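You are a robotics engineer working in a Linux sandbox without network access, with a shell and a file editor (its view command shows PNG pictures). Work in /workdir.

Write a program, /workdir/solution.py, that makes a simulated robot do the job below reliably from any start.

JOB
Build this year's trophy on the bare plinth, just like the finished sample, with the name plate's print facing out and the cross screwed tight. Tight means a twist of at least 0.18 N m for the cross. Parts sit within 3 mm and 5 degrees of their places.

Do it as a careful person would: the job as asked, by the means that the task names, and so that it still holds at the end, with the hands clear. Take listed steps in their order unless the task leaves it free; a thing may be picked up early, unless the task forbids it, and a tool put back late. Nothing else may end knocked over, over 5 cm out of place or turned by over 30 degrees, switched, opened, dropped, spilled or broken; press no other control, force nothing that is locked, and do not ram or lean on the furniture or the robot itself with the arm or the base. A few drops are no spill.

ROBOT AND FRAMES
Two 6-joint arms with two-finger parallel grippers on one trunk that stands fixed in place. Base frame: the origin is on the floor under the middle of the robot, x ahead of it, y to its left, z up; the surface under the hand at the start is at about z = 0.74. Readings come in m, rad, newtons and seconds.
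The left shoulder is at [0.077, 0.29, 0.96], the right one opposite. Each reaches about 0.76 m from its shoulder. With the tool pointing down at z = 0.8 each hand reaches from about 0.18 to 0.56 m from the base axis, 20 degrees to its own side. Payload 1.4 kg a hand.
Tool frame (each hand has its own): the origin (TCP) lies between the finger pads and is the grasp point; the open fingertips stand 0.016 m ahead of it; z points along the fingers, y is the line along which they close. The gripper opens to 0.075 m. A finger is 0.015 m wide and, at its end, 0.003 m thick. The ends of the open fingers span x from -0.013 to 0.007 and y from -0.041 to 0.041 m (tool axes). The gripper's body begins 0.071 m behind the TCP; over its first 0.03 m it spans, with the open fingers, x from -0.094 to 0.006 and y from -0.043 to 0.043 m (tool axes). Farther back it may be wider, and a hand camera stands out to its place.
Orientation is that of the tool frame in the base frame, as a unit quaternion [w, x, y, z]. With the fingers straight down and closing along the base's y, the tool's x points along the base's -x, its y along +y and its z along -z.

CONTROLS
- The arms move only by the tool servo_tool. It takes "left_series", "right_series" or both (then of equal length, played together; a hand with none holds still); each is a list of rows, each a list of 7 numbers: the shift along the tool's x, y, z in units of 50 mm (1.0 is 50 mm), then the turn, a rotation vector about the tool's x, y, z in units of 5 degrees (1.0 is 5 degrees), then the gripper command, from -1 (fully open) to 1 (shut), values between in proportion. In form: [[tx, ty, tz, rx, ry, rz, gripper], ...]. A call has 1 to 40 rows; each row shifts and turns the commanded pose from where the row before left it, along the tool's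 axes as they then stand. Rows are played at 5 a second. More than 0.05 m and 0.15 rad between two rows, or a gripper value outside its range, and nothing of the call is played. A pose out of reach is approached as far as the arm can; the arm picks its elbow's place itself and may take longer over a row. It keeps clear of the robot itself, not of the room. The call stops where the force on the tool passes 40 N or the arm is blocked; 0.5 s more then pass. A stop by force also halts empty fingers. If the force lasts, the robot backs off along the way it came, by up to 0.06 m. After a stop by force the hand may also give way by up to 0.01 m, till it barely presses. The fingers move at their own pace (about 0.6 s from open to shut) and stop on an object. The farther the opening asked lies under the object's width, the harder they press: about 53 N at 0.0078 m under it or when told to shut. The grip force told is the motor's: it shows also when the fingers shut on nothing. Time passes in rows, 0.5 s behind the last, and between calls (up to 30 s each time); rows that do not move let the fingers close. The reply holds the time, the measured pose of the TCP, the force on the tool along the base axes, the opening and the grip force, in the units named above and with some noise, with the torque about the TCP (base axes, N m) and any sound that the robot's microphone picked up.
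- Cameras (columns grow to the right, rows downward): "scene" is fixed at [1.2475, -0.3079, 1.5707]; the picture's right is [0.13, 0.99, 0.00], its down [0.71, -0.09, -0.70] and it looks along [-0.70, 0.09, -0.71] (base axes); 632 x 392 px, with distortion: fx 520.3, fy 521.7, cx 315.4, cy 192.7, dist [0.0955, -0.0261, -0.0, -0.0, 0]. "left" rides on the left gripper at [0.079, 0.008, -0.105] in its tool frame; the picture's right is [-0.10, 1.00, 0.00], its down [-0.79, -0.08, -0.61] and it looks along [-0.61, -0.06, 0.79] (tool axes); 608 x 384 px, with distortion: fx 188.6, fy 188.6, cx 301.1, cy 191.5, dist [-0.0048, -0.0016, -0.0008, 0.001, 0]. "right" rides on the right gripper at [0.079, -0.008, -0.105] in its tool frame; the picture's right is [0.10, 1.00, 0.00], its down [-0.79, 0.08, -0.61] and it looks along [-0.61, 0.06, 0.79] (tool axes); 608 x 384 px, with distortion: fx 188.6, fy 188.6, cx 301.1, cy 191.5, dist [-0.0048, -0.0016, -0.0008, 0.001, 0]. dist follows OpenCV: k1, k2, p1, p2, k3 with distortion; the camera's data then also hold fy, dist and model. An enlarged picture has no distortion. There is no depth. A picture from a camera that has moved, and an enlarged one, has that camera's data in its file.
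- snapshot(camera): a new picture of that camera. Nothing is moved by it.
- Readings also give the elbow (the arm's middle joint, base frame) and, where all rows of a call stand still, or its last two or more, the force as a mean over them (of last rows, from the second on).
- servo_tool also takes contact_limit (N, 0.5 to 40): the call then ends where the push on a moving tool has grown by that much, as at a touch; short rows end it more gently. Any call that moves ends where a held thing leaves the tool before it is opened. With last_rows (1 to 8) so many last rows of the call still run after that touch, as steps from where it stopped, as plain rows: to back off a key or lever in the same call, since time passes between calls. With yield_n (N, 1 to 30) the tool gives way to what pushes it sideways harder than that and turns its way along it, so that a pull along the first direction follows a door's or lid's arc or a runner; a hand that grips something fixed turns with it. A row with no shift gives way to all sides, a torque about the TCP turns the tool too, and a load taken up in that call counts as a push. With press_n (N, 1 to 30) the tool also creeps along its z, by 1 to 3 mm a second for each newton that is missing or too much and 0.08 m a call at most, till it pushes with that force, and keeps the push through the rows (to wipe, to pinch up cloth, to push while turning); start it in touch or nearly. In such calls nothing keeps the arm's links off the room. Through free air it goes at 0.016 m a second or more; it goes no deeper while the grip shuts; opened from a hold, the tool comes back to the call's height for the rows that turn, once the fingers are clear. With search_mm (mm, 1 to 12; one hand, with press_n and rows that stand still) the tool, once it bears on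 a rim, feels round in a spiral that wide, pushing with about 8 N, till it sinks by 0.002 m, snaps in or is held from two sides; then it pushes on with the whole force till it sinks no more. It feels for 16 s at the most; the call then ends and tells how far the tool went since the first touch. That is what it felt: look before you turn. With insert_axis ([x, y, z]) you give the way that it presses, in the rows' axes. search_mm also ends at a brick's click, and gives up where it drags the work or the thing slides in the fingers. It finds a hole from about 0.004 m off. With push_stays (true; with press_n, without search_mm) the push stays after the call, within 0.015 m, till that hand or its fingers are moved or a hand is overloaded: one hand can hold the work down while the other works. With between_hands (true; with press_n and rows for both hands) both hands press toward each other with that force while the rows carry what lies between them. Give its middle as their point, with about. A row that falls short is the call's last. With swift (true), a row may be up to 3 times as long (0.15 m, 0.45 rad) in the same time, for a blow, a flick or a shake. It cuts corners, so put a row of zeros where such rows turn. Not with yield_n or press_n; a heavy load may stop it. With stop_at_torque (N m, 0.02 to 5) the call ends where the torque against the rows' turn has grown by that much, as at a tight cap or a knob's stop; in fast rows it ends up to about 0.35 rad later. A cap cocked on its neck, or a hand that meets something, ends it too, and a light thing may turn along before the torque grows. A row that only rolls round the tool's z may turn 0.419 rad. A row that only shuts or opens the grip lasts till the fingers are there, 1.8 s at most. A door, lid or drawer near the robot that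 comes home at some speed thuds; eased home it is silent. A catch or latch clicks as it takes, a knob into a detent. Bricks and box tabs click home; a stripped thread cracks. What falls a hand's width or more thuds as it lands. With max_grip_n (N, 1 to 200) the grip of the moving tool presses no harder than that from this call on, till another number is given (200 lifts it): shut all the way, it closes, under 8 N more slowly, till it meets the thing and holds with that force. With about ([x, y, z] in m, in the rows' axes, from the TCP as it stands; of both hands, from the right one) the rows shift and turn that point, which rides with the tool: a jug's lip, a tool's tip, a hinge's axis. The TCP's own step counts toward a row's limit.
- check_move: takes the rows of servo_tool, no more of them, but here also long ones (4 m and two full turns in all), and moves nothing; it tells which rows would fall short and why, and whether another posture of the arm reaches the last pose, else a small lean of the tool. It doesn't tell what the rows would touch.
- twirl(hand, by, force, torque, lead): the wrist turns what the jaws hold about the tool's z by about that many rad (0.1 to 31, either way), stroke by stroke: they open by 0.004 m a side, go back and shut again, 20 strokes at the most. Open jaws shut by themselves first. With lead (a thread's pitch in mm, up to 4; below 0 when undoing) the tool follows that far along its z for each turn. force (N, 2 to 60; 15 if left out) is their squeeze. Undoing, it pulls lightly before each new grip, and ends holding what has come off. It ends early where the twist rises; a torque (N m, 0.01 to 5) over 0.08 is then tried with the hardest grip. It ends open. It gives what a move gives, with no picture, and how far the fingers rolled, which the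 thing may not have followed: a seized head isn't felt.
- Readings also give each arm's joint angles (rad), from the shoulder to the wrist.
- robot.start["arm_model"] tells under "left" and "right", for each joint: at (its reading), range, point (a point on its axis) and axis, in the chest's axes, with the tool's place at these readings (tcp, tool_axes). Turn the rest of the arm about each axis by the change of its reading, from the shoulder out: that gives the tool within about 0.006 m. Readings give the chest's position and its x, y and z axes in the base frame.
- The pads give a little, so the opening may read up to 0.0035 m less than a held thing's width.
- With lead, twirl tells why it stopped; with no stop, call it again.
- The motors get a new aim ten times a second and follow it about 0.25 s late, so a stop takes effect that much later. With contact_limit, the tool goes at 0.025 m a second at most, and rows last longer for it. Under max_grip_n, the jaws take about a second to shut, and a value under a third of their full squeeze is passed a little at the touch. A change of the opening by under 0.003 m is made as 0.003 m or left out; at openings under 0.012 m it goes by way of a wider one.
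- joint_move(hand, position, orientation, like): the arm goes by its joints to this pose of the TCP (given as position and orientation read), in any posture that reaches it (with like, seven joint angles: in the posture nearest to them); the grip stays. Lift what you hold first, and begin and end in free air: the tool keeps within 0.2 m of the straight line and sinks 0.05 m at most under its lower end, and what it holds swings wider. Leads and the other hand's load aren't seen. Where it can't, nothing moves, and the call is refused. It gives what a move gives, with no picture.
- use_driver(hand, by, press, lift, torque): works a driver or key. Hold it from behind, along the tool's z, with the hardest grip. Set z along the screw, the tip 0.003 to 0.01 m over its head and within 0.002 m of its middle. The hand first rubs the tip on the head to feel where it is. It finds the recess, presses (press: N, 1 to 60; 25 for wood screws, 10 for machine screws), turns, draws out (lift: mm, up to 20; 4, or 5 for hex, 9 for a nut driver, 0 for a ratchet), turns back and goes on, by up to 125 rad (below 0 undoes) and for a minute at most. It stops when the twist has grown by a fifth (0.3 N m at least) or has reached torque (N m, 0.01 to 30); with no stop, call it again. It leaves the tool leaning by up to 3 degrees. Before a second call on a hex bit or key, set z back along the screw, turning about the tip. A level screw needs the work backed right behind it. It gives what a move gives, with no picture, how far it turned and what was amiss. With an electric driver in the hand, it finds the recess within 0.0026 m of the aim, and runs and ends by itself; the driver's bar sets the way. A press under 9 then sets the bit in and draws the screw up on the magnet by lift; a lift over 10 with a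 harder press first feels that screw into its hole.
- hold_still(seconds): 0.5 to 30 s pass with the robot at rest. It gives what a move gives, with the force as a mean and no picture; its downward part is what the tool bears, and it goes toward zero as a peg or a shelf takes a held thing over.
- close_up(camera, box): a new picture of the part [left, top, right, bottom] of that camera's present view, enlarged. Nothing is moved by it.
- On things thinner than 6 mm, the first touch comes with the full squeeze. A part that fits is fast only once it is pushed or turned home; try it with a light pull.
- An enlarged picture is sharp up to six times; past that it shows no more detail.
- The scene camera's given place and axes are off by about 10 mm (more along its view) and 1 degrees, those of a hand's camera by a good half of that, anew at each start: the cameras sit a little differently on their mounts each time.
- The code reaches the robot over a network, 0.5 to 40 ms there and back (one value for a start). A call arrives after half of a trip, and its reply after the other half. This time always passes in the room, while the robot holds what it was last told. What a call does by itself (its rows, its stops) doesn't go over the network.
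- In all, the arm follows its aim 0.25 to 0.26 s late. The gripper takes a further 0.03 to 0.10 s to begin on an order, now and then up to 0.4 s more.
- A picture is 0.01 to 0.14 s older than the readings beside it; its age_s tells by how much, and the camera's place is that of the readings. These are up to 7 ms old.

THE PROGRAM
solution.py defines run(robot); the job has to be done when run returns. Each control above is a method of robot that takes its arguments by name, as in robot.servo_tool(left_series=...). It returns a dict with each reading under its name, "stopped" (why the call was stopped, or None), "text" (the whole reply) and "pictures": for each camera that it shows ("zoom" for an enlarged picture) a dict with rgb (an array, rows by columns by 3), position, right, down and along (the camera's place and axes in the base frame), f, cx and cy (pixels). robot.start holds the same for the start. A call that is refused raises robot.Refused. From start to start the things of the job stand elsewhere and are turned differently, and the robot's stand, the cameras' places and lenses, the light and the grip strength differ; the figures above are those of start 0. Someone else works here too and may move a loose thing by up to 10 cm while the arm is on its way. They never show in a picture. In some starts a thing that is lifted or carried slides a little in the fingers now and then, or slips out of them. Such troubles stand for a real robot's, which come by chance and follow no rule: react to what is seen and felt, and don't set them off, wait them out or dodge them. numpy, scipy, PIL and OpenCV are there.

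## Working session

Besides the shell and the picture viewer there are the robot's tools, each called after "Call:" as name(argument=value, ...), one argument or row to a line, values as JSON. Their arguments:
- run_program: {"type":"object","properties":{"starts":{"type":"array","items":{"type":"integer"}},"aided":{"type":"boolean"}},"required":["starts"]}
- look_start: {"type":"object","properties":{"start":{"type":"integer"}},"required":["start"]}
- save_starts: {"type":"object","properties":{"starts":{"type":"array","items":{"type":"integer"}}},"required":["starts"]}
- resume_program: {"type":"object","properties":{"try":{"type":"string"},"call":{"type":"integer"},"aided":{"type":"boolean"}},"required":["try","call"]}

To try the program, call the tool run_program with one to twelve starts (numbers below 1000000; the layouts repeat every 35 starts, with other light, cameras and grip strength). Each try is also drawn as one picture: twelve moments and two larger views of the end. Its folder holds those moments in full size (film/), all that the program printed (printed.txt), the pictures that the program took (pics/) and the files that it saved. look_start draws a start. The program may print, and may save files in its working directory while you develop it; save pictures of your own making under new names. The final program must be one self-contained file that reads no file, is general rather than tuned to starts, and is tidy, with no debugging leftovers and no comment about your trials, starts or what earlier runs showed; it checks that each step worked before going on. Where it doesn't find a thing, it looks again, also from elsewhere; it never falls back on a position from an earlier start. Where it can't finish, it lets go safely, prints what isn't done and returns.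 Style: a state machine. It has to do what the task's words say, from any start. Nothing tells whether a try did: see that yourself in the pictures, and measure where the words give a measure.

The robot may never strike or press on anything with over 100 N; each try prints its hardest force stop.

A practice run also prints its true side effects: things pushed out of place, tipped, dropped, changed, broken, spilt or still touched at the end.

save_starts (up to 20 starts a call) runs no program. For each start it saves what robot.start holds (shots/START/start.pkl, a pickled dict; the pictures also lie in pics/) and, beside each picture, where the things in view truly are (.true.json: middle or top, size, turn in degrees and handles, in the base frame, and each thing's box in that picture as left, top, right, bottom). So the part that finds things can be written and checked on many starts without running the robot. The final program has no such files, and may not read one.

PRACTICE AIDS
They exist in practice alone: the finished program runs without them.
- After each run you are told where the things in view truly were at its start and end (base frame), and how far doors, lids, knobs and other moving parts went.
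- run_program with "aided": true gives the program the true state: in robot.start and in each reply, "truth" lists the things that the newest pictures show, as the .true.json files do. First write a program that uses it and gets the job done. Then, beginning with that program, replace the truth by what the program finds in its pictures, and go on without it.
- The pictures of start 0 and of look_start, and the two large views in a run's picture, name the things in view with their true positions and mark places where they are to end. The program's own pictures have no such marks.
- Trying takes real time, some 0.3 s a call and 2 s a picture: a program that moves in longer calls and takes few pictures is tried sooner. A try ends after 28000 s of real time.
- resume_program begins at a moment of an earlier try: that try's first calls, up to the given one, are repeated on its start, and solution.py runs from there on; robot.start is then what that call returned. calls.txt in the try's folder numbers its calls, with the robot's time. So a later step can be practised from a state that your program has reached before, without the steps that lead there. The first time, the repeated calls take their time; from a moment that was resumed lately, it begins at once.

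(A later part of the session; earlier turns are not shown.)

Call:
run_program(
  starts=[0,1,9,12,15,17],
  aided=true,
)

```text
start 0: the program ran to its end; ended at 173 s after 123 calls; force stops 0; side effects: none; picture: runs/033_start0/film.png
truly, at the start (base frame, m): round foot middle [0.448, -0.371, 0.747], turned 161.0 degrees; large ring middle [0.664, 0.072, 0.745], turned 93.0 degrees; cone middle [0.407, 0.161, 0.753], turned 31.0 degrees; medium ring middle [0.462, -0.129, 0.745], turned 49.0 degrees; stem middle [0.577, -0.161, 0.757], turned 103.0 degrees; small ring middle [0.506, 0.206, 0.745], turned 122.0 degrees; collar middle [0.516, 0.111, 0.747], turned -33.0 degrees; neck middle [0.677, 0.006, 0.747], turned 152.0 degrees; crown middle [0.401, 0.229, 0.756], turned -101.0 degrees; name plate middle [0.57, -0.271, 0.76], turned -93.0 degrees; cross middle [0.34, 0.019, 0.748], turned 64.0 degrees; plate holder middle [0.57, -0.271, 0.746], turned -93.0 degrees; bare plinth middle [0.52, -0.01, 0.84], turned -90.0 degrees
truly, at the end (base frame, m): round foot middle [0.448, -0.371, 0.747], turned 161.0 degrees; large ring middle [0.664, 0.072, 0.745], turned 93.0 degrees; cone middle [0.407, 0.161, 0.753], turned 31.0 degrees; medium ring middle [0.462, -0.129, 0.745], turned 49.0 degrees; stem middle [0.577, -0.161, 0.757], turned 103.0 degrees; small ring middle [0.506, 0.206, 0.745], turned 122.0 degrees; collar middle [0.516, 0.111, 0.747], turned -33.0 degrees; neck middle [0.677, 0.006, 0.747], turned 152.0 degrees; crown middle [0.401, 0.229, 0.756], turned -101.0 degrees; name plate middle [0.57, -0.271, 0.76], turned -93.0 degrees; cross middle [0.34, 0.019, 0.748], turned 64.0 degrees; plate holder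 middle [0.57, -0.271, 0.746], turned -93.0 degrees; sample sign middle [0.753, 0.28, 0.76], turned -90.0 degrees
16)]
84[29] clutter [ 0.58 -0.29  0.83  0.04  0.02  1.56  0.  ]
85[30] clutter [ 0.56 -0.26  0.76  0.02  0.01  1.54  0.  ]
86[31] identify [('stem', 0.89, 0.98), ('crown', 0.64, 0.22), ('collar', 0.61, 0.15)]
87[32] identify [('collar', 0.98, 1.0), ('crown', 0.85, 0.77), ('cone', 0.69, 0.27)]
87[32] survey right [ 0.38 -0.24  1.11] 73.40 58.60 ['cross', 'medium ring', 'cone', 'name plate', 'stem', 'collar']
93[34] identify [('small ring', 0.97, 0.9), ('neck', 0.69, 0.45), ('cross', 0.52, 0.15)]
93[34] survey left [0.36 0.36 1.12] 66.95 66.53 ['cross', 'medium ring', 'cone', 'name plate', 'stem', 'collar', 'small ring']
99[36] identify [('round foot', 1.0, 1.0), ('cone', 0.63, 0.15), ('crown', 0.57, 0.15)]
99[36] survey right [ 0.36 -0.33  1.11] 37.85 37.85 ['cross', 'medium ring', 'cone', 'name plate', 'stem', 'collar', 'small ring', 'round foot']
102[37] survey right [ 0.14 -0.27  1.07] 19.43 19.50 ['cross', 'medium ring', 'cone', 'name plate', 'stem', 'collar', 'small ring', 'round foot']
108[39] identify [('large ring', 0.98, 0.96), ('cross', 0.56, 0.34), ('cross', 0.56, 0.24)]
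109[40] identify [('neck', 0.92, 0.96), ('cross', 0.47, 0.23), ('cross', 0.42, 0.2)]
109[40] survey left [0.34 0.09 1.11] 18.82 9.72 ['cross', 'medium ring', 'cone', 'name plate', 'stem', 'collar', 'small ring', 'round foot', 'large ring', 'neck']
112[41] survey left [0.16 0.41 1.12] 11.94 11.79 ['cross', 'medium ring', 'cone', 'name plate', 'stem', 'collar', 'small ring', 'round foot', 'large ring', 'neck']
118[43] first [0.79 0.08 0.76] 0.99 [True, True, True]
118[43] survey right [ 0.41 -0.29  1.13] 8.69 6.93 ['cross', 'medium ring', 'cone', 'name plate', 'stem', 'collar', 'small ring', 'round foot', 'large ring', 'neck']
123[44] survey left [0.38 0.32 1.14] 7.31 7.31 ['cross', 'medium ring', 'cone', 'name plate', 'stem', 'collar', 'small ring', 'round foot', 'large ring', 'neck']
   cmp bare plinth [  9. -17.  -0.] -2;   cmp finished trophy found no truth
   cmp name plate [ -3. -19.  -0.] -2;   cmp round foot [ -7. -15.  -0.] -0;   cmp large ring [  9. -19.  -0.] -0;   cmp cone [ 14. -15.  -0.] 0;   cmp medium ring [  3. -11.  -0.] 0;   cmp stem [  0. -20.  -0.] 0;   cmp small ring [ 11. -12.  -0.] 0;   cmp collar [ 11. -18.  -0.] 0;   cmp neck [  7. -19.  -0.] -0;   cmp crown MISSING 
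   cmp cross [ 8. -6. -1.] -2;
   clutter [[ 0.55 -0.29  0.77  0.02  0.01  1.48  0.  ]
 [ 0.58 -0.29  0.83  0.04  0.02  1.56  0.  ]
 [ 0.56 -0.26  0.76  0.02  0.01  1.54  0.  ]]
real time 191

start 1: the program ran to its end; ended at 170 s after 127 calls; force stops 0; side effects: none; picture: runs/033_start1/film.png
truly, at the start (base frame, m): round foot middle [0.336, -0.229, 0.747], turned 10.0 degrees; large ring middle [0.239, -0.11, 0.745], turned -56.0 degrees; cone middle [0.274, 0.227, 0.753], turned 137.0 degrees; medium ring middle [0.553, -0.033, 0.745], turned 83.0 degrees; stem middle [0.251, 0.115, 0.757], turned 72.0 degrees; small ring middle [0.399, 0.208, 0.745], turned -176.0 degrees; collar middle [0.532, 0.142, 0.747], turned 3.0 degrees; neck middle [0.449, -0.253, 0.747], turned -14.0 degrees; crown middle [0.468, 0.121, 0.756], turned 98.0 degrees; name plate middle [0.534, -0.293, 0.76], turned -98.0 degrees; cross middle [0.262, -0.228, 0.748], turned 128.0 degrees; bare plinth middle [0.37, -0.01, 0.84], turned -90.0 degrees; plate holder middle [0.534, -0.293, 0.746], turned -98.0 degrees; sample sign middle [0.603, 0.28, 0.76], turned -90.0 degrees; finished trophy middle [0.676, 0.052, 0.857], turned -122.0 degrees
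truly, at the end (base frame, m): round foot middle [0.336, -0.229, 0.747], turned 10.0 degrees; large ring middle [0.239, -0.11, 0.745], turned -56.0 degrees; cone middle [0.274, 0.227, 0.753], turned 137.0 degrees; medium ring middle [0.553, -0.033, 0.745], turned 83.0 degrees; stem middle [0.251, 0.115, 0.757], turned 72.0 degrees; small ring middle [0.399, 0.208, 0.745], turned -176.0 degrees; collar middle [0.532, 0.142, 0.747], turned 3.0 degrees; neck middle [0.449, -0.253, 0.747], turned -14.0 degrees; crown middle [0.468, 0.121, 0.756], turned 98.0 degrees; name plate middle [0.534, -0.293, 0.76], turned -98.0 degrees; cross middle [0.262, -0.228, 0.748], turned 128.0 degrees; bare plinth middle [0.37, -0.01, 0.84], turned -90.0 degrees; finished trophy middle [0.676, 0.052, 0.857], turned -122.0 degrees; sample sign middle [0.603, 0.28, 0.76], turned -90.0 degrees; plate holder middle [0.534, -0.293, 0.746], turned -98.0 degrees
own', 'medium ring']
94[39] identify [('collar', 0.88, 1.0), ('cone', 0.66, 0.34), ('stem', 0.61, 0.22)]
95[40] identify [('round foot', 0.43, 0.2)]
95[40] clutter [0.62 0.27 0.87 0.06 0.03 1.56 0.  ]
95[40] survey left [0.37 0.36 1.13] 64.00 63.75 ['stem', 'large ring', 'cross', 'round foot', 'neck', 'cone', 'small ring', 'crown', 'medium ring', 'collar']
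101[42] identify [('name plate', 0.68, 0.31), ('name plate', 0.68, 0.53), ('name plate', 0.65, 0.18)]
102[43] survey right [ 0.37 -0.33  1.12] 39.45 39.45 ['stem', 'large ring', 'cross', 'round foot', 'neck', 'cone', 'small ring', 'crown', 'medium ring', 'collar']
105[44] survey right [ 0.14 -0.26  1.07] 26.43 20.78 ['stem', 'large ring', 'cross', 'round foot', 'neck', 'cone', 'small ring', 'crown', 'medium ring', 'collar']
110[45] survey left [0.16 0.41 1.12] 16.69 16.69 ['stem', 'large ring', 'cross', 'round foot', 'neck', 'cone', 'small ring', 'crown', 'medium ring', 'collar']
114[47] identify [('round foot', 0.46, 0.2)]
114[47] clutter [0.62 0.29 0.87 0.06 0.03 1.56 0.  ]
114[47] survey left [0.37 0.21 1.11] 13.72 7.12 ['stem', 'large ring', 'cross', 'round foot', 'neck', 'cone', 'small ring', 'crown', 'medium ring', 'collar']
120[49] identify [('name plate', 0.69, 0.96), ('name plate', 0.65, 0.29), ('name plate', 0.63, 0.21)]
120[49] clutter [ 0.54 -0.29  0.88  0.05  0.02  1.5   0.  ]
120[49] survey right [ 0.4  -0.44  1.08] 8.36 7.86 ['stem', 'large ring', 'cross', 'round foot', 'neck', 'cone', 'small ring', 'crown', 'medium ring', 'collar']
126[51] identify [('round foot', 0.46, 0.16)]
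127[52] clutter [ 0.53 -0.3   0.82  0.05  0.02  1.34  0.  ]
127[52] survey left [0.36 0.06 1.09] 6.85 0.64 ['stem', 'large ring', 'cross', 'round foot', 'neck', 'cone', 'small ring', 'crown', 'medium ring', 'collar']
   cmp bare plinth [ 4. -3. -0.] -1;   cmp finished trophy [ 4. -6. -0.] 0;   cmp name plate MISSING 
   cmp round foot [ 0. -3. -0.] 0;   cmp large ring [ 2. -2. -0.] -0;   cmp cone [ 2. -1. -0.] 0;   cmp medium ring [ 2. -6. -0.] 0;   cmp stem [ 3. -0. -0.] 0;   cmp small ring [ 2. -2. -0.] 0;   cmp collar [ 5. -2. -0.] 0;   cmp neck [ 1. -4. -0.] -0;   cmp crown [ 3. -6. -0.] -0;   cmp cross [ 0. -2. -0.] -0;
   clutter [[ 0.52 -0.3   0.77  0.04  0.01  1.42  0.  ]
 [ 0.52 -0.32  0.78  0.01  0.    1.43  0.  ]
 [ 0.55 -0.31  0.85  0.05  0.02  1.51  0.  ]
 [ 0.62  0.29  0.87  0.06  0.03  1.56  0.  ]
 [ 0.54 -0.29  0.88  0.05  0.02  1.5   0.  ]
 [ 0.53 -0.3   0.82  0.05  0.02  1.34  0.  ]]
real time 209

start 9: the program ran to its end; ended at 76 s after 56 calls; force stops 0; side effects: none; picture: runs/033_start9/film.png
truly, at the start (base frame, m): round foot middle [0.42, -0.374, 0.747], turned 60.0 degrees; large ring middle [0.394, 0.187, 0.745], turned 98.0 degrees; cone middle [0.635, 0.214, 0.753], turned -137.0 degrees; medium ring middle [0.452, -0.216, 0.745], turned 100.0 degrees; stem middle [0.565, -0.32, 0.757], turned -58.0 degrees; small ring middle [0.497, 0.18, 0.745], turned 136.0 degrees; collar middle [0.419, 0.028, 0.747], turned -165.0 degrees; neck middle [0.718, -0.257, 0.747], turned -28.0 degrees; crown middle [0.608, 0.284, 0.756], turned 14.0 degrees; name plate middle [0.551, -0.194, 0.76], turned -99.0 degrees; cross middle [0.554, -0.401, 0.748], turned 165.0 degrees
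truly, at the end (base frame, m): round foot middle [0.42, -0.374, 0.747], turned 60.0 degrees; large ring middle [0.394, 0.187, 0.745], turned 98.0 degrees; cone middle [0.635, 0.214, 0.753], turned -137.0 degrees; medium ring middle [0.452, -0.216, 0.745], turned 100.0 degrees; stem middle [0.565, -0.32, 0.757], turned -58.0 degrees; small ring middle [0.497, 0.18, 0.745], turned 136.0 degrees; collar middle [0.419, 0.028, 0.747], turned -165.0 degrees; neck middle [0.718, -0.257, 0.747], turned -28.0 degrees; crown middle [0.608, 0.284, 0.756], turned 14.0 degrees; name plate middle [0.551, -0.194, 0.76], turned -99.0 degrees; cross middle [0.554, -0.401, 0.748], turned 165.0 degrees; bare plinth middle [0.57, -0.01, 0.84], turned -90.0 degrees; plate holder middle [0.551, -0.194, 0.746], turned -99.0 degrees
7[0] fingers 0.96 0.33 [-2.35 -4.57 -9.26  8.76 -1.77 -0.77]
10[1] fingers 0.95 0.26 [ 1.72 -2.51 -7.79  3.11 -3.64 -9.1 ]
14[3] first [0.55 0.   0.76] 0.69 [False, False, False]
17[4] left 0.72 [  3.09  -2.43   2.87 -12.42  24.56   0.6 ]
20[5] left 0.11 [  4.85 -13.41  13.58 -27.89 -20.56 -20.58]
23[6] left 0.08 [  9.76  26.62 -21.18  35.84  14.75  35.53]
26[7] left 0.47 [ 10.19 -18.36  20.83 -13.04 -61.01 -27.01]
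29[8] left 0.67 [  0.26   2.4   -1.33 -10.48   2.26  32.7 ]
32[9] left 0.44 [  1.68  -1.8  -11.31   9.9   -1.34  22.16]
35[10] left 0.37 [ 17.71  10.84  23.65 -13.98 -53.7   31.1 ]
38[11] left 0.76 [  0.96  -6.66  17.18  -7.61 -25.21  29.23]
41[12] left 0.74 [ -4.75  -4.37  -0.9  -11.15  -1.22  11.29]
44[13] left 0.67 [-2.73 -1.42 -6.89 -0.82  9.31 -9.07]
47[14] left 0.59 [  4.34  -5.28  -8.04 -15.25  14.74  -2.54]
50[15] left 0.74 [ 0.53 -4.54  2.39  6.8   3.33  6.6 ]
53[16] left 0.73 [ -0.35  -5.76   0.43  16.6   -9.45 -12.8 ]
56[17] left 0.70 [ 1.48  1.15 -1.3  18.29  2.24  6.03]
Traceback (most recent call last):
  File "solution.py", line 1727, in run
    try: main(robot)
         ~~~~^^^^^^^
  File "solution.py", line 1731, in main
    J=Job(robot);J.lookout.calibrate();B=J.bench;checkpoint(J,'calibrated')
                 ~~~~~~~~~~~~~~~~~~~^^
  File "solution.py", line 1391, in calibrate
    raise Trouble("the sightings of the plinth disagree")
<run_path>.Trouble: the sightings of the plinth disagree
real time 87

start 12: the program ran to its end; ended at 165 s after 118 calls; force stops 0; side effects: none; picture: runs/033_start12/film.png
truly, at the start (base frame, m): round foot middle [0.328, -0.244, 0.747], turned 104.0 degrees; large ring middle [0.431, -0.047, 0.745], turned 84.0 degrees; cone middle [0.303, 0.209, 0.753], turned -66.0 degrees; medium ring middle [0.366, -0.141, 0.745], turned -37.0 degrees; stem middle [0.561, -0.151, 0.757], turned -152.0 degrees; small ring middle [0.298, 0.135, 0.745], turned -9.0 degrees; collar middle [0.391, 0.263, 0.747], turned 57.0 degrees; neck middle [0.262, -0.153, 0.747], turned -3.0 degrees; crown middle [0.52, 0.343, 0.756], turned -102.0 degrees; name plate middle [0.434, -0.233, 0.76], turned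 -80.0 degrees; cross middle [0.58, -0.065, 0.748], turned -155.0 degrees; bare plinth middle [0.47, 0.09, 0.84], turned -90.0 degrees; plate holder middle [0.434, -0.233, 0.746], turned -80.0 degrees; finished trophy middle [0.672, 0.215, 0.857], turned -66.0 degrees; sample sign middle [0.702, 0.38, 0.76], turned -90.0 degrees
truly, at the end (base frame, m): round foot middle [0.328, -0.244, 0.747], turned 104.0 degrees; large ring middle [0.431, -0.047, 0.745], turned 84.0 degrees; cone middle [0.303, 0.209, 0.753], turned -66.0 degrees; medium ring middle [0.366, -0.141, 0.745], turned -37.0 degrees; stem middle [0.561, -0.151, 0.757], turned -152.0 degrees; small ring middle [0.298, 0.135, 0.745], turned -9.0 degrees; collar middle [0.391, 0.263, 0.747], turned 57.0 degrees; neck middle [0.262, -0.153, 0.747], turned -3.0 degrees; crown middle [0.52, 0.343, 0.756], turned -102.0 degrees; name plate middle [0.434, -0.233, 0.76], turned -80.0 degrees; cross middle [0.58, -0.065, 0.748], turned -155.0 degrees; bare plinth middle [0.47, 0.09, 0.84], turned -90.0 degrees; plate holder middle [0.434, -0.233, 0.746], turned -80.0 degrees; finished trophy middle [0.672, 0.215, 0.857], turned -66.0 degrees
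neck', 0.78, 0.28), ('cross', 0.58, 0.08)]
87[28] identify [('neck', 0.85, 0.88)]
88[29] identify [('round foot', 0.96, 0.98), ('cone', 0.52, 0.21), ('crown', 0.44, 0.25)]
89[30] identify [('medium ring', 0.97, 0.95), ('cross', 0.64, 0.16), ('cross', 0.65, 0.24)]
90[31] identify [('large ring', 0.97, 0.97), ('cross', 0.55, 0.21), ('cross', 0.54, 0.21)]
91[32] identify [('name plate', 0.7, 0.92), ('name plate', 0.7, 0.92), ('name plate', 0.7, 0.92)]
92[33] identify [('stem', 0.84, 1.0), ('crown', 0.58, 0.34), ('cone', 0.53, 0.39)]
92[33] survey right [ 0.18 -0.19  1.1 ] 140.00 138.00 ['small ring', 'neck', 'round foot', 'medium ring', 'large ring', 'name plate', 'stem']
98[35] identify [('cone', 0.93, 1.0), ('crown', 0.79, 0.25), ('collar', 0.74, 0.43)]
99[36] identify [('collar', 0.92, 0.99), ('crown', 0.87, 0.84), ('stem', 0.54, 0.21)]
100[37] identify [('crown', 0.88, 0.99), ('stem', 0.61, 0.28), ('round foot', 0.43, 0.22)]
100[37] survey left [0.2  0.41 1.12] 97.70 98.70 ['small ring', 'neck', 'round foot', 'medium ring', 'large ring', 'name plate', 'stem', 'cone', 'collar', 'crown']
104[39] identify [('round foot', 0.46, 0.26)]
104[39] clutter [0.73 0.36 0.83 0.06 0.04 1.55 0.  ]
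104[39] survey left [0.37 0.36 1.13] 67.45 46.95 ['small ring', 'neck', 'round foot', 'medium ring', 'large ring', 'name plate', 'stem', 'cone', 'collar', 'crown']
110[41] identify [('cross', 0.96, 0.99), ('cross', 0.95, 0.99), ('cross', 0.96, 0.99)]
110[41] survey right [ 0.31 -0.28  1.12] 64.80 64.80 ['small ring', 'neck', 'round foot', 'medium ring', 'large ring', 'name plate', 'stem', 'cone', 'collar', 'crown', 'cross']
115[42] survey left [0.14 0.32 1.1 ] 30.34 28.79 ['small ring', 'neck', 'round foot', 'medium ring', 'large ring', 'name plate', 'stem', 'cone', 'collar', 'crown', 'cross']
118[43] survey left [0.36 0.06 1.1 ] 26.02 16.86 ['small ring', 'neck', 'round foot', 'medium ring', 'large ring', 'name plate', 'stem', 'cone', 'collar', 'crown', 'cross']
   cmp bare plinth [-8. -7.  5.] -2;   cmp finished trophy [-23. -31.   5.] -5;   cmp name plate [-21.  -7.   5.] -1;   cmp round foot [-20.  -3.   5.] 0;   cmp large ring [-16.  -7.   5.] 0;   cmp cone [-3. -4.  5.] 0;   cmp medium ring [-18.  -4.   5.] -0;   cmp stem [-20. -11.   5.] -0;   cmp small ring [-10.  -3.   5.] -0;   cmp collar [ -1. -10.   5.] 0;   cmp neck [-17.  -1.   5.] -0;   cmp crown [  3. -16.   5.] 0;   cmp cross [-15. -12.   5.] -3;
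   clutter [[0.73 0.36 0.83 0.06 0.04 1.55 0.  ]]
real time 182

start 15: the program ran to its end; ended at 167 s after 121 calls; force stops 0; side effects: none; picture: runs/033_start15/film.png
truly, at the start (base frame, m): round foot middle [0.402, -0.38, 0.747], turned -31.0 degrees; large ring middle [0.497, -0.073, 0.745], turned -100.0 degrees; cone middle [0.236, 0.08, 0.753], turned 116.0 degrees; medium ring middle [0.182, -0.044, 0.745], turned -115.0 degrees; stem middle [0.413, -0.194, 0.757], turned 121.0 degrees; small ring middle [0.304, 0.167, 0.745], turned 59.0 degrees; collar middle [0.362, 0.186, 0.747], turned 149.0 degrees; neck middle [0.266, -0.209, 0.747], turned -107.0 degrees; crown middle [0.302, 0.319, 0.756], turned 9.0 degrees; name plate middle [0.522, -0.225, 0.76], turned -64.0 degrees; cross middle [0.325, -0.114, 0.748], turned -94.0 degrees; bare plinth middle [0.37, 0.04, 0.84], turned -90.0 degrees; plate holder middle [0.522, -0.225, 0.746], turned -64.0 degrees; finished trophy middle [0.654, 0.147, 0.857], turned -115.0 degrees; sample sign middle [0.603, 0.33, 0.76], turned -90.0 degrees
truly, at the end (base frame, m): round foot middle [0.402, -0.38, 0.747], turned -31.0 degrees; large ring middle [0.497, -0.073, 0.745], turned -100.0 degrees; cone middle [0.236, 0.08, 0.753], turned 116.0 degrees; medium ring middle [0.182, -0.044, 0.745], turned -115.0 degrees; stem middle [0.413, -0.194, 0.757], turned 121.0 degrees; small ring middle [0.304, 0.167, 0.745], turned 59.0 degrees; collar middle [0.362, 0.186, 0.747], turned 149.0 degrees; neck middle [0.266, -0.209, 0.747], turned -107.0 degrees; crown middle [0.302, 0.319, 0.756], turned 9.0 degrees; name plate middle [0.522, -0.225, 0.76], turned -64.0 degrees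; cross middle [0.325, -0.114, 0.748], turned -94.0 degrees; bare plinth middle [0.37, 0.04, 0.84], turned -90.0 degrees; finished trophy middle [0.654, 0.147, 0.857], turned -115.0 degrees; plate holder middle [0.522, -0.225, 0.746], turned -64.0 degrees; sample sign middle [0.603, 0.33, 0.76], turned -90.0 degrees
oss', 0.51, 0.05)]
84[33] survey right [ 0.38 -0.23  1.11] 78.10 75.65 ['cone', 'neck', 'cross', 'stem', 'small ring', 'crown', 'collar', 'large ring']
90[35] identify [('round foot', 0.46, 0.16)]
90[35] clutter [0.62 0.32 0.84 0.06 0.03 1.56 0.  ]
90[35] survey left [0.37 0.36 1.12] 67.12 58.27 ['cone', 'neck', 'cross', 'stem', 'small ring', 'crown', 'collar', 'large ring']
95[36] survey right [ 0.37 -0.34  1.12] 37.95 37.95 ['cone', 'neck', 'cross', 'stem', 'small ring', 'crown', 'collar', 'large ring']
99[38] identify [('medium ring', 0.71, 0.65), ('small ring', 0.72, 0.27), ('large ring', 0.41, 0.05)]
100[39] identify [('round foot', 0.92, 0.99), ('cone', 0.62, 0.26), ('crown', 0.51, 0.2)]
100[39] survey right [ 0.14 -0.27  1.07] 22.76 21.01 ['cone', 'neck', 'cross', 'stem', 'small ring', 'crown', 'collar', 'large ring', 'medium ring', 'round foot']
106[41] identify [('round foot', 0.45, 0.16)]
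106[41] clutter [0.62 0.34 0.88 0.07 0.03 1.55 0.  ]
106[41] survey left [0.37 0.22 1.1 ] 17.18 6.18 ['cone', 'neck', 'cross', 'stem', 'small ring', 'crown', 'collar', 'large ring', 'medium ring', 'round foot']
109[42] survey left [0.18 0.28 1.08] 13.38 10.50 ['cone', 'neck', 'cross', 'stem', 'small ring', 'crown', 'collar', 'large ring', 'medium ring', 'round foot']
114[43] survey right [ 0.41 -0.28  1.14] 8.17 8.06 ['cone', 'neck', 'cross', 'stem', 'small ring', 'crown', 'collar', 'large ring', 'medium ring', 'round foot']
120[45] identify [('small ring', 0.3, 0.19), ('neck', 0.26, 0.24)]
120[45] clutter [ 0.51 -0.19  0.76  0.02  0.01  0.41  0.  ]
121[46] identify [('cross', 0.27, 0.11), ('cross', 0.26, 0.12), ('cross', 0.25, 0.09)]
121[46] clutter [ 0.54 -0.25  0.85  0.01  0.06  0.48  0.  ]
121[46] survey left [0.36 0.06 1.09] 7.57 3.07 ['cone', 'neck', 'cross', 'stem', 'small ring', 'crown', 'collar', 'large ring', 'medium ring', 'round foot']
   cmp bare plinth [ 9. -1. -0.] -1;   cmp finished trophy [ 9. -8. -0.] -2;   cmp name plate MISSING 
   cmp round foot [ 1. -4. -0.] 0;   cmp large ring [ 8. -4. -0.] -0;   cmp cone [10.  1. -0.] -0;   cmp medium ring [ 7.  1. -0.] 0;   cmp stem [ 7. -2. -0.] 0;   cmp small ring [ 9.  1. -0.] -0;   cmp collar [ 9.  0. -0.] -0;   cmp neck [ 6. -0. -0.] -0;   cmp crown [10.  2. -0.] -0;   cmp cross [ 8. -1. -1.] -1;
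   clutter [[ 0.53 -0.23  0.9   0.02  0.05  0.45  0.  ]
 [ 0.62  0.34  0.88  0.07  0.03  1.55  0.  ]
 [ 0.51 -0.19  0.76  0.02  0.01  0.41  0.  ]
 [ 0.54 -0.25  0.85  0.01  0.06  0.48  0.  ]]
real time 196

start 17: the program ran to its end; ended at 168 s after 122 calls; force stops 0; side effects: none; picture: runs/033_start17/film.png
truly, at the start (base frame, m): round foot middle [0.493, -0.231, 0.747], turned -114.0 degrees; large ring middle [0.347, 0.299, 0.745], turned -11.0 degrees; cone middle [0.562, 0.157, 0.753], turned 50.0 degrees; medium ring middle [0.384, -0.144, 0.745], turned -103.0 degrees; stem middle [0.212, -0.336, 0.757], turned -47.0 degrees; small ring middle [0.215, 0.004, 0.745], turned 41.0 degrees; collar middle [0.314, 0.127, 0.747], turned 117.0 degrees; neck middle [0.501, -0.002, 0.747], turned 57.0 degrees; crown middle [0.195, 0.127, 0.756], turned -143.0 degrees; name plate middle [0.35, -0.293, 0.76], turned -90.0 degrees; cross middle [0.294, -0.207, 0.748], turned -43.0 degrees; bare plinth middle [0.37, -0.01, 0.84], turned -90.0 degrees; plate holder middle [0.35, -0.293, 0.746], turned -90.0 degrees; sample sign middle [0.603, 0.28, 0.76], turned -90.0 degrees
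truly, at the end (base frame, m): round foot middle [0.493, -0.231, 0.747], turned -114.0 degrees; large ring middle [0.347, 0.299, 0.745], turned -11.0 degrees; cone middle [0.562, 0.157, 0.753], turned 50.0 degrees; medium ring middle [0.384, -0.144, 0.745], turned -103.0 degrees; stem middle [0.212, -0.336, 0.757], turned -47.0 degrees; small ring middle [0.215, 0.004, 0.745], turned 41.0 degrees; collar middle [0.314, 0.127, 0.747], turned 117.0 degrees; neck middle [0.501, -0.002, 0.747], turned 57.0 degrees; crown middle [0.195, 0.127, 0.756], turned -143.0 degrees; name plate middle [0.35, -0.293, 0.76], turned -90.0 degrees; cross middle [0.294, -0.207, 0.748], turned -43.0 degrees; plate holder middle [0.35, -0.293, 0.746], turned -90.0 degrees; sample sign middle [0.603, 0.28, 0.76], turned -90.0 degrees; bare plinth middle [0.37, -0.01, 0.84], turned -90.0 degrees
ue, True]
85[34] identify [('neck', 0.95, 0.94), ('small ring', 0.66, 0.27), ('cross', 0.41, 0.03)]
85[34] survey right [ 0.37 -0.23  1.11] 74.90 72.20 ['small ring', 'collar', 'cross', 'medium ring', 'round foot', 'crown', 'large ring', 'neck']
91[36] identify [('cone', 0.94, 1.0), ('crown', 0.75, 0.29), ('collar', 0.69, 0.26)]
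92[37] identify [('round foot', 0.45, 0.16)]
92[37] clutter [0.59 0.28 0.88 0.03 0.06 0.   0.  ]
92[37] survey left [0.36 0.35 1.13] 64.10 63.15 ['small ring', 'collar', 'cross', 'medium ring', 'round foot', 'crown', 'large ring', 'neck', 'cone']
97[38] survey right [ 0.37 -0.33  1.12] 41.88 41.92 ['small ring', 'collar', 'cross', 'medium ring', 'round foot', 'crown', 'large ring', 'neck', 'cone']
101[40] identify [('stem', 0.66, 1.0), ('collar', 0.43, 0.19), ('crown', 0.41, 0.18)]
101[40] clutter [ 0.21 -0.34  0.82  0.02  0.02  1.18  0.  ]
102[41] clutter [ 0.33 -0.27  0.77  0.02  0.01  1.54  0.  ]
103[42] identify [('name plate', 0.71, 0.94), ('name plate', 0.71, 0.94), ('name plate', 0.71, 0.94)]
103[42] survey right [ 0.13 -0.26  1.08] 23.78 18.33 ['small ring', 'collar', 'cross', 'medium ring', 'round foot', 'crown', 'large ring', 'neck', 'cone', 'name plate']
108[43] survey left [0.19 0.41 1.12] 16.83 16.83 ['small ring', 'collar', 'cross', 'medium ring', 'round foot', 'crown', 'large ring', 'neck', 'cone', 'name plate']
112[45] identify [('round foot', 0.49, 0.23)]
112[45] survey left [0.35 0.05 1.09] 12.83 3.77 ['small ring', 'collar', 'cross', 'medium ring', 'round foot', 'crown', 'large ring', 'neck', 'cone', 'name plate']
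117[46] survey right [ 0.4  -0.45  1.08] 9.22 8.47 ['small ring', 'collar', 'cross', 'medium ring', 'round foot', 'crown', 'large ring', 'neck', 'cone', 'name plate']
122[47] survey left [0.39 0.31 1.15] 7.73 7.67 ['small ring', 'collar', 'cross', 'medium ring', 'round foot', 'crown', 'large ring', 'neck', 'cone', 'name plate']
   cmp bare plinth [-8.  1.  1.] 0;   cmp finished trophy [-8.  1.  1.] 0;   cmp name plate [-9. -0.  1.] -0;   cmp round foot [-6.  2.  1.] 0;   cmp large ring [-13.   2.   1.] -0;   cmp cone [-12.   5.   1.] -0;   cmp medium ring [-8.  2.  1.] -0;   cmp stem MISSING 
   cmp small ring [-8.  2.  1.] -0;   cmp collar [-8.  5.  1.] 0;   cmp neck [-8. -0.  1.] 0;   cmp crown [-12.   1.   1.] 0;   cmp cross [-8.  2.  1.] 1;
   clutter [[ 0.59  0.28  0.88  0.03  0.06  0.    0.  ]
 [ 0.21 -0.34  0.82  0.02  0.02  1.18  0.  ]
 [ 0.33 -0.27  0.77  0.02  0.01  1.54  0.  ]]
real time 202
```

```bash
cd /workdir; ls; wc -l dev/[a-i]_*.py dev/x_*.py; cat mk.sh; cat p.sh
```

```text
bak
dev
grid.py
lay.py
mk.sh
mont.py
p.sh
pics
runs
sh.py
shots
solution.py
start0
tab.py
v
   88 dev/a_geo.py
  103 dev/b_shapes.py
  212 dev/c_view.py
  131 dev/d_body.py
  310 dev/e_arm.py
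  237 dev/f_find.py
  230 dev/g_plan.py
  234 dev/h_sight.py
  124 dev/i_job.py
   16 dev/x_common.py
   38 dev/x_dev.py
   22 dev/x_truth.py
 1745 total
#!/bin/bash
# usage: [R=checkpoint] mk.sh file...   (dev files after the library)
cd /workdir/dev && cat a_geo.py b_shapes.py c_view.py d_body.py e_arm.py f_find.py g_plan.py h_sight.py i_job.py $(for f in "$@"; do echo $f.py; done) > ../solution.py && echo "RESUME='$R'" >> ../solution.py && python3 -m py_compile ../solution.py && rm -rf ../__pycache__
cat /workdir/runs/$1*/printed.txt | sed 's/  */ /g' | awk '/truth/{printf "%s\n",$0;next}{printf "\n%s",$0}' | grep -v '^$' | cut -c1-${2:-200}
```

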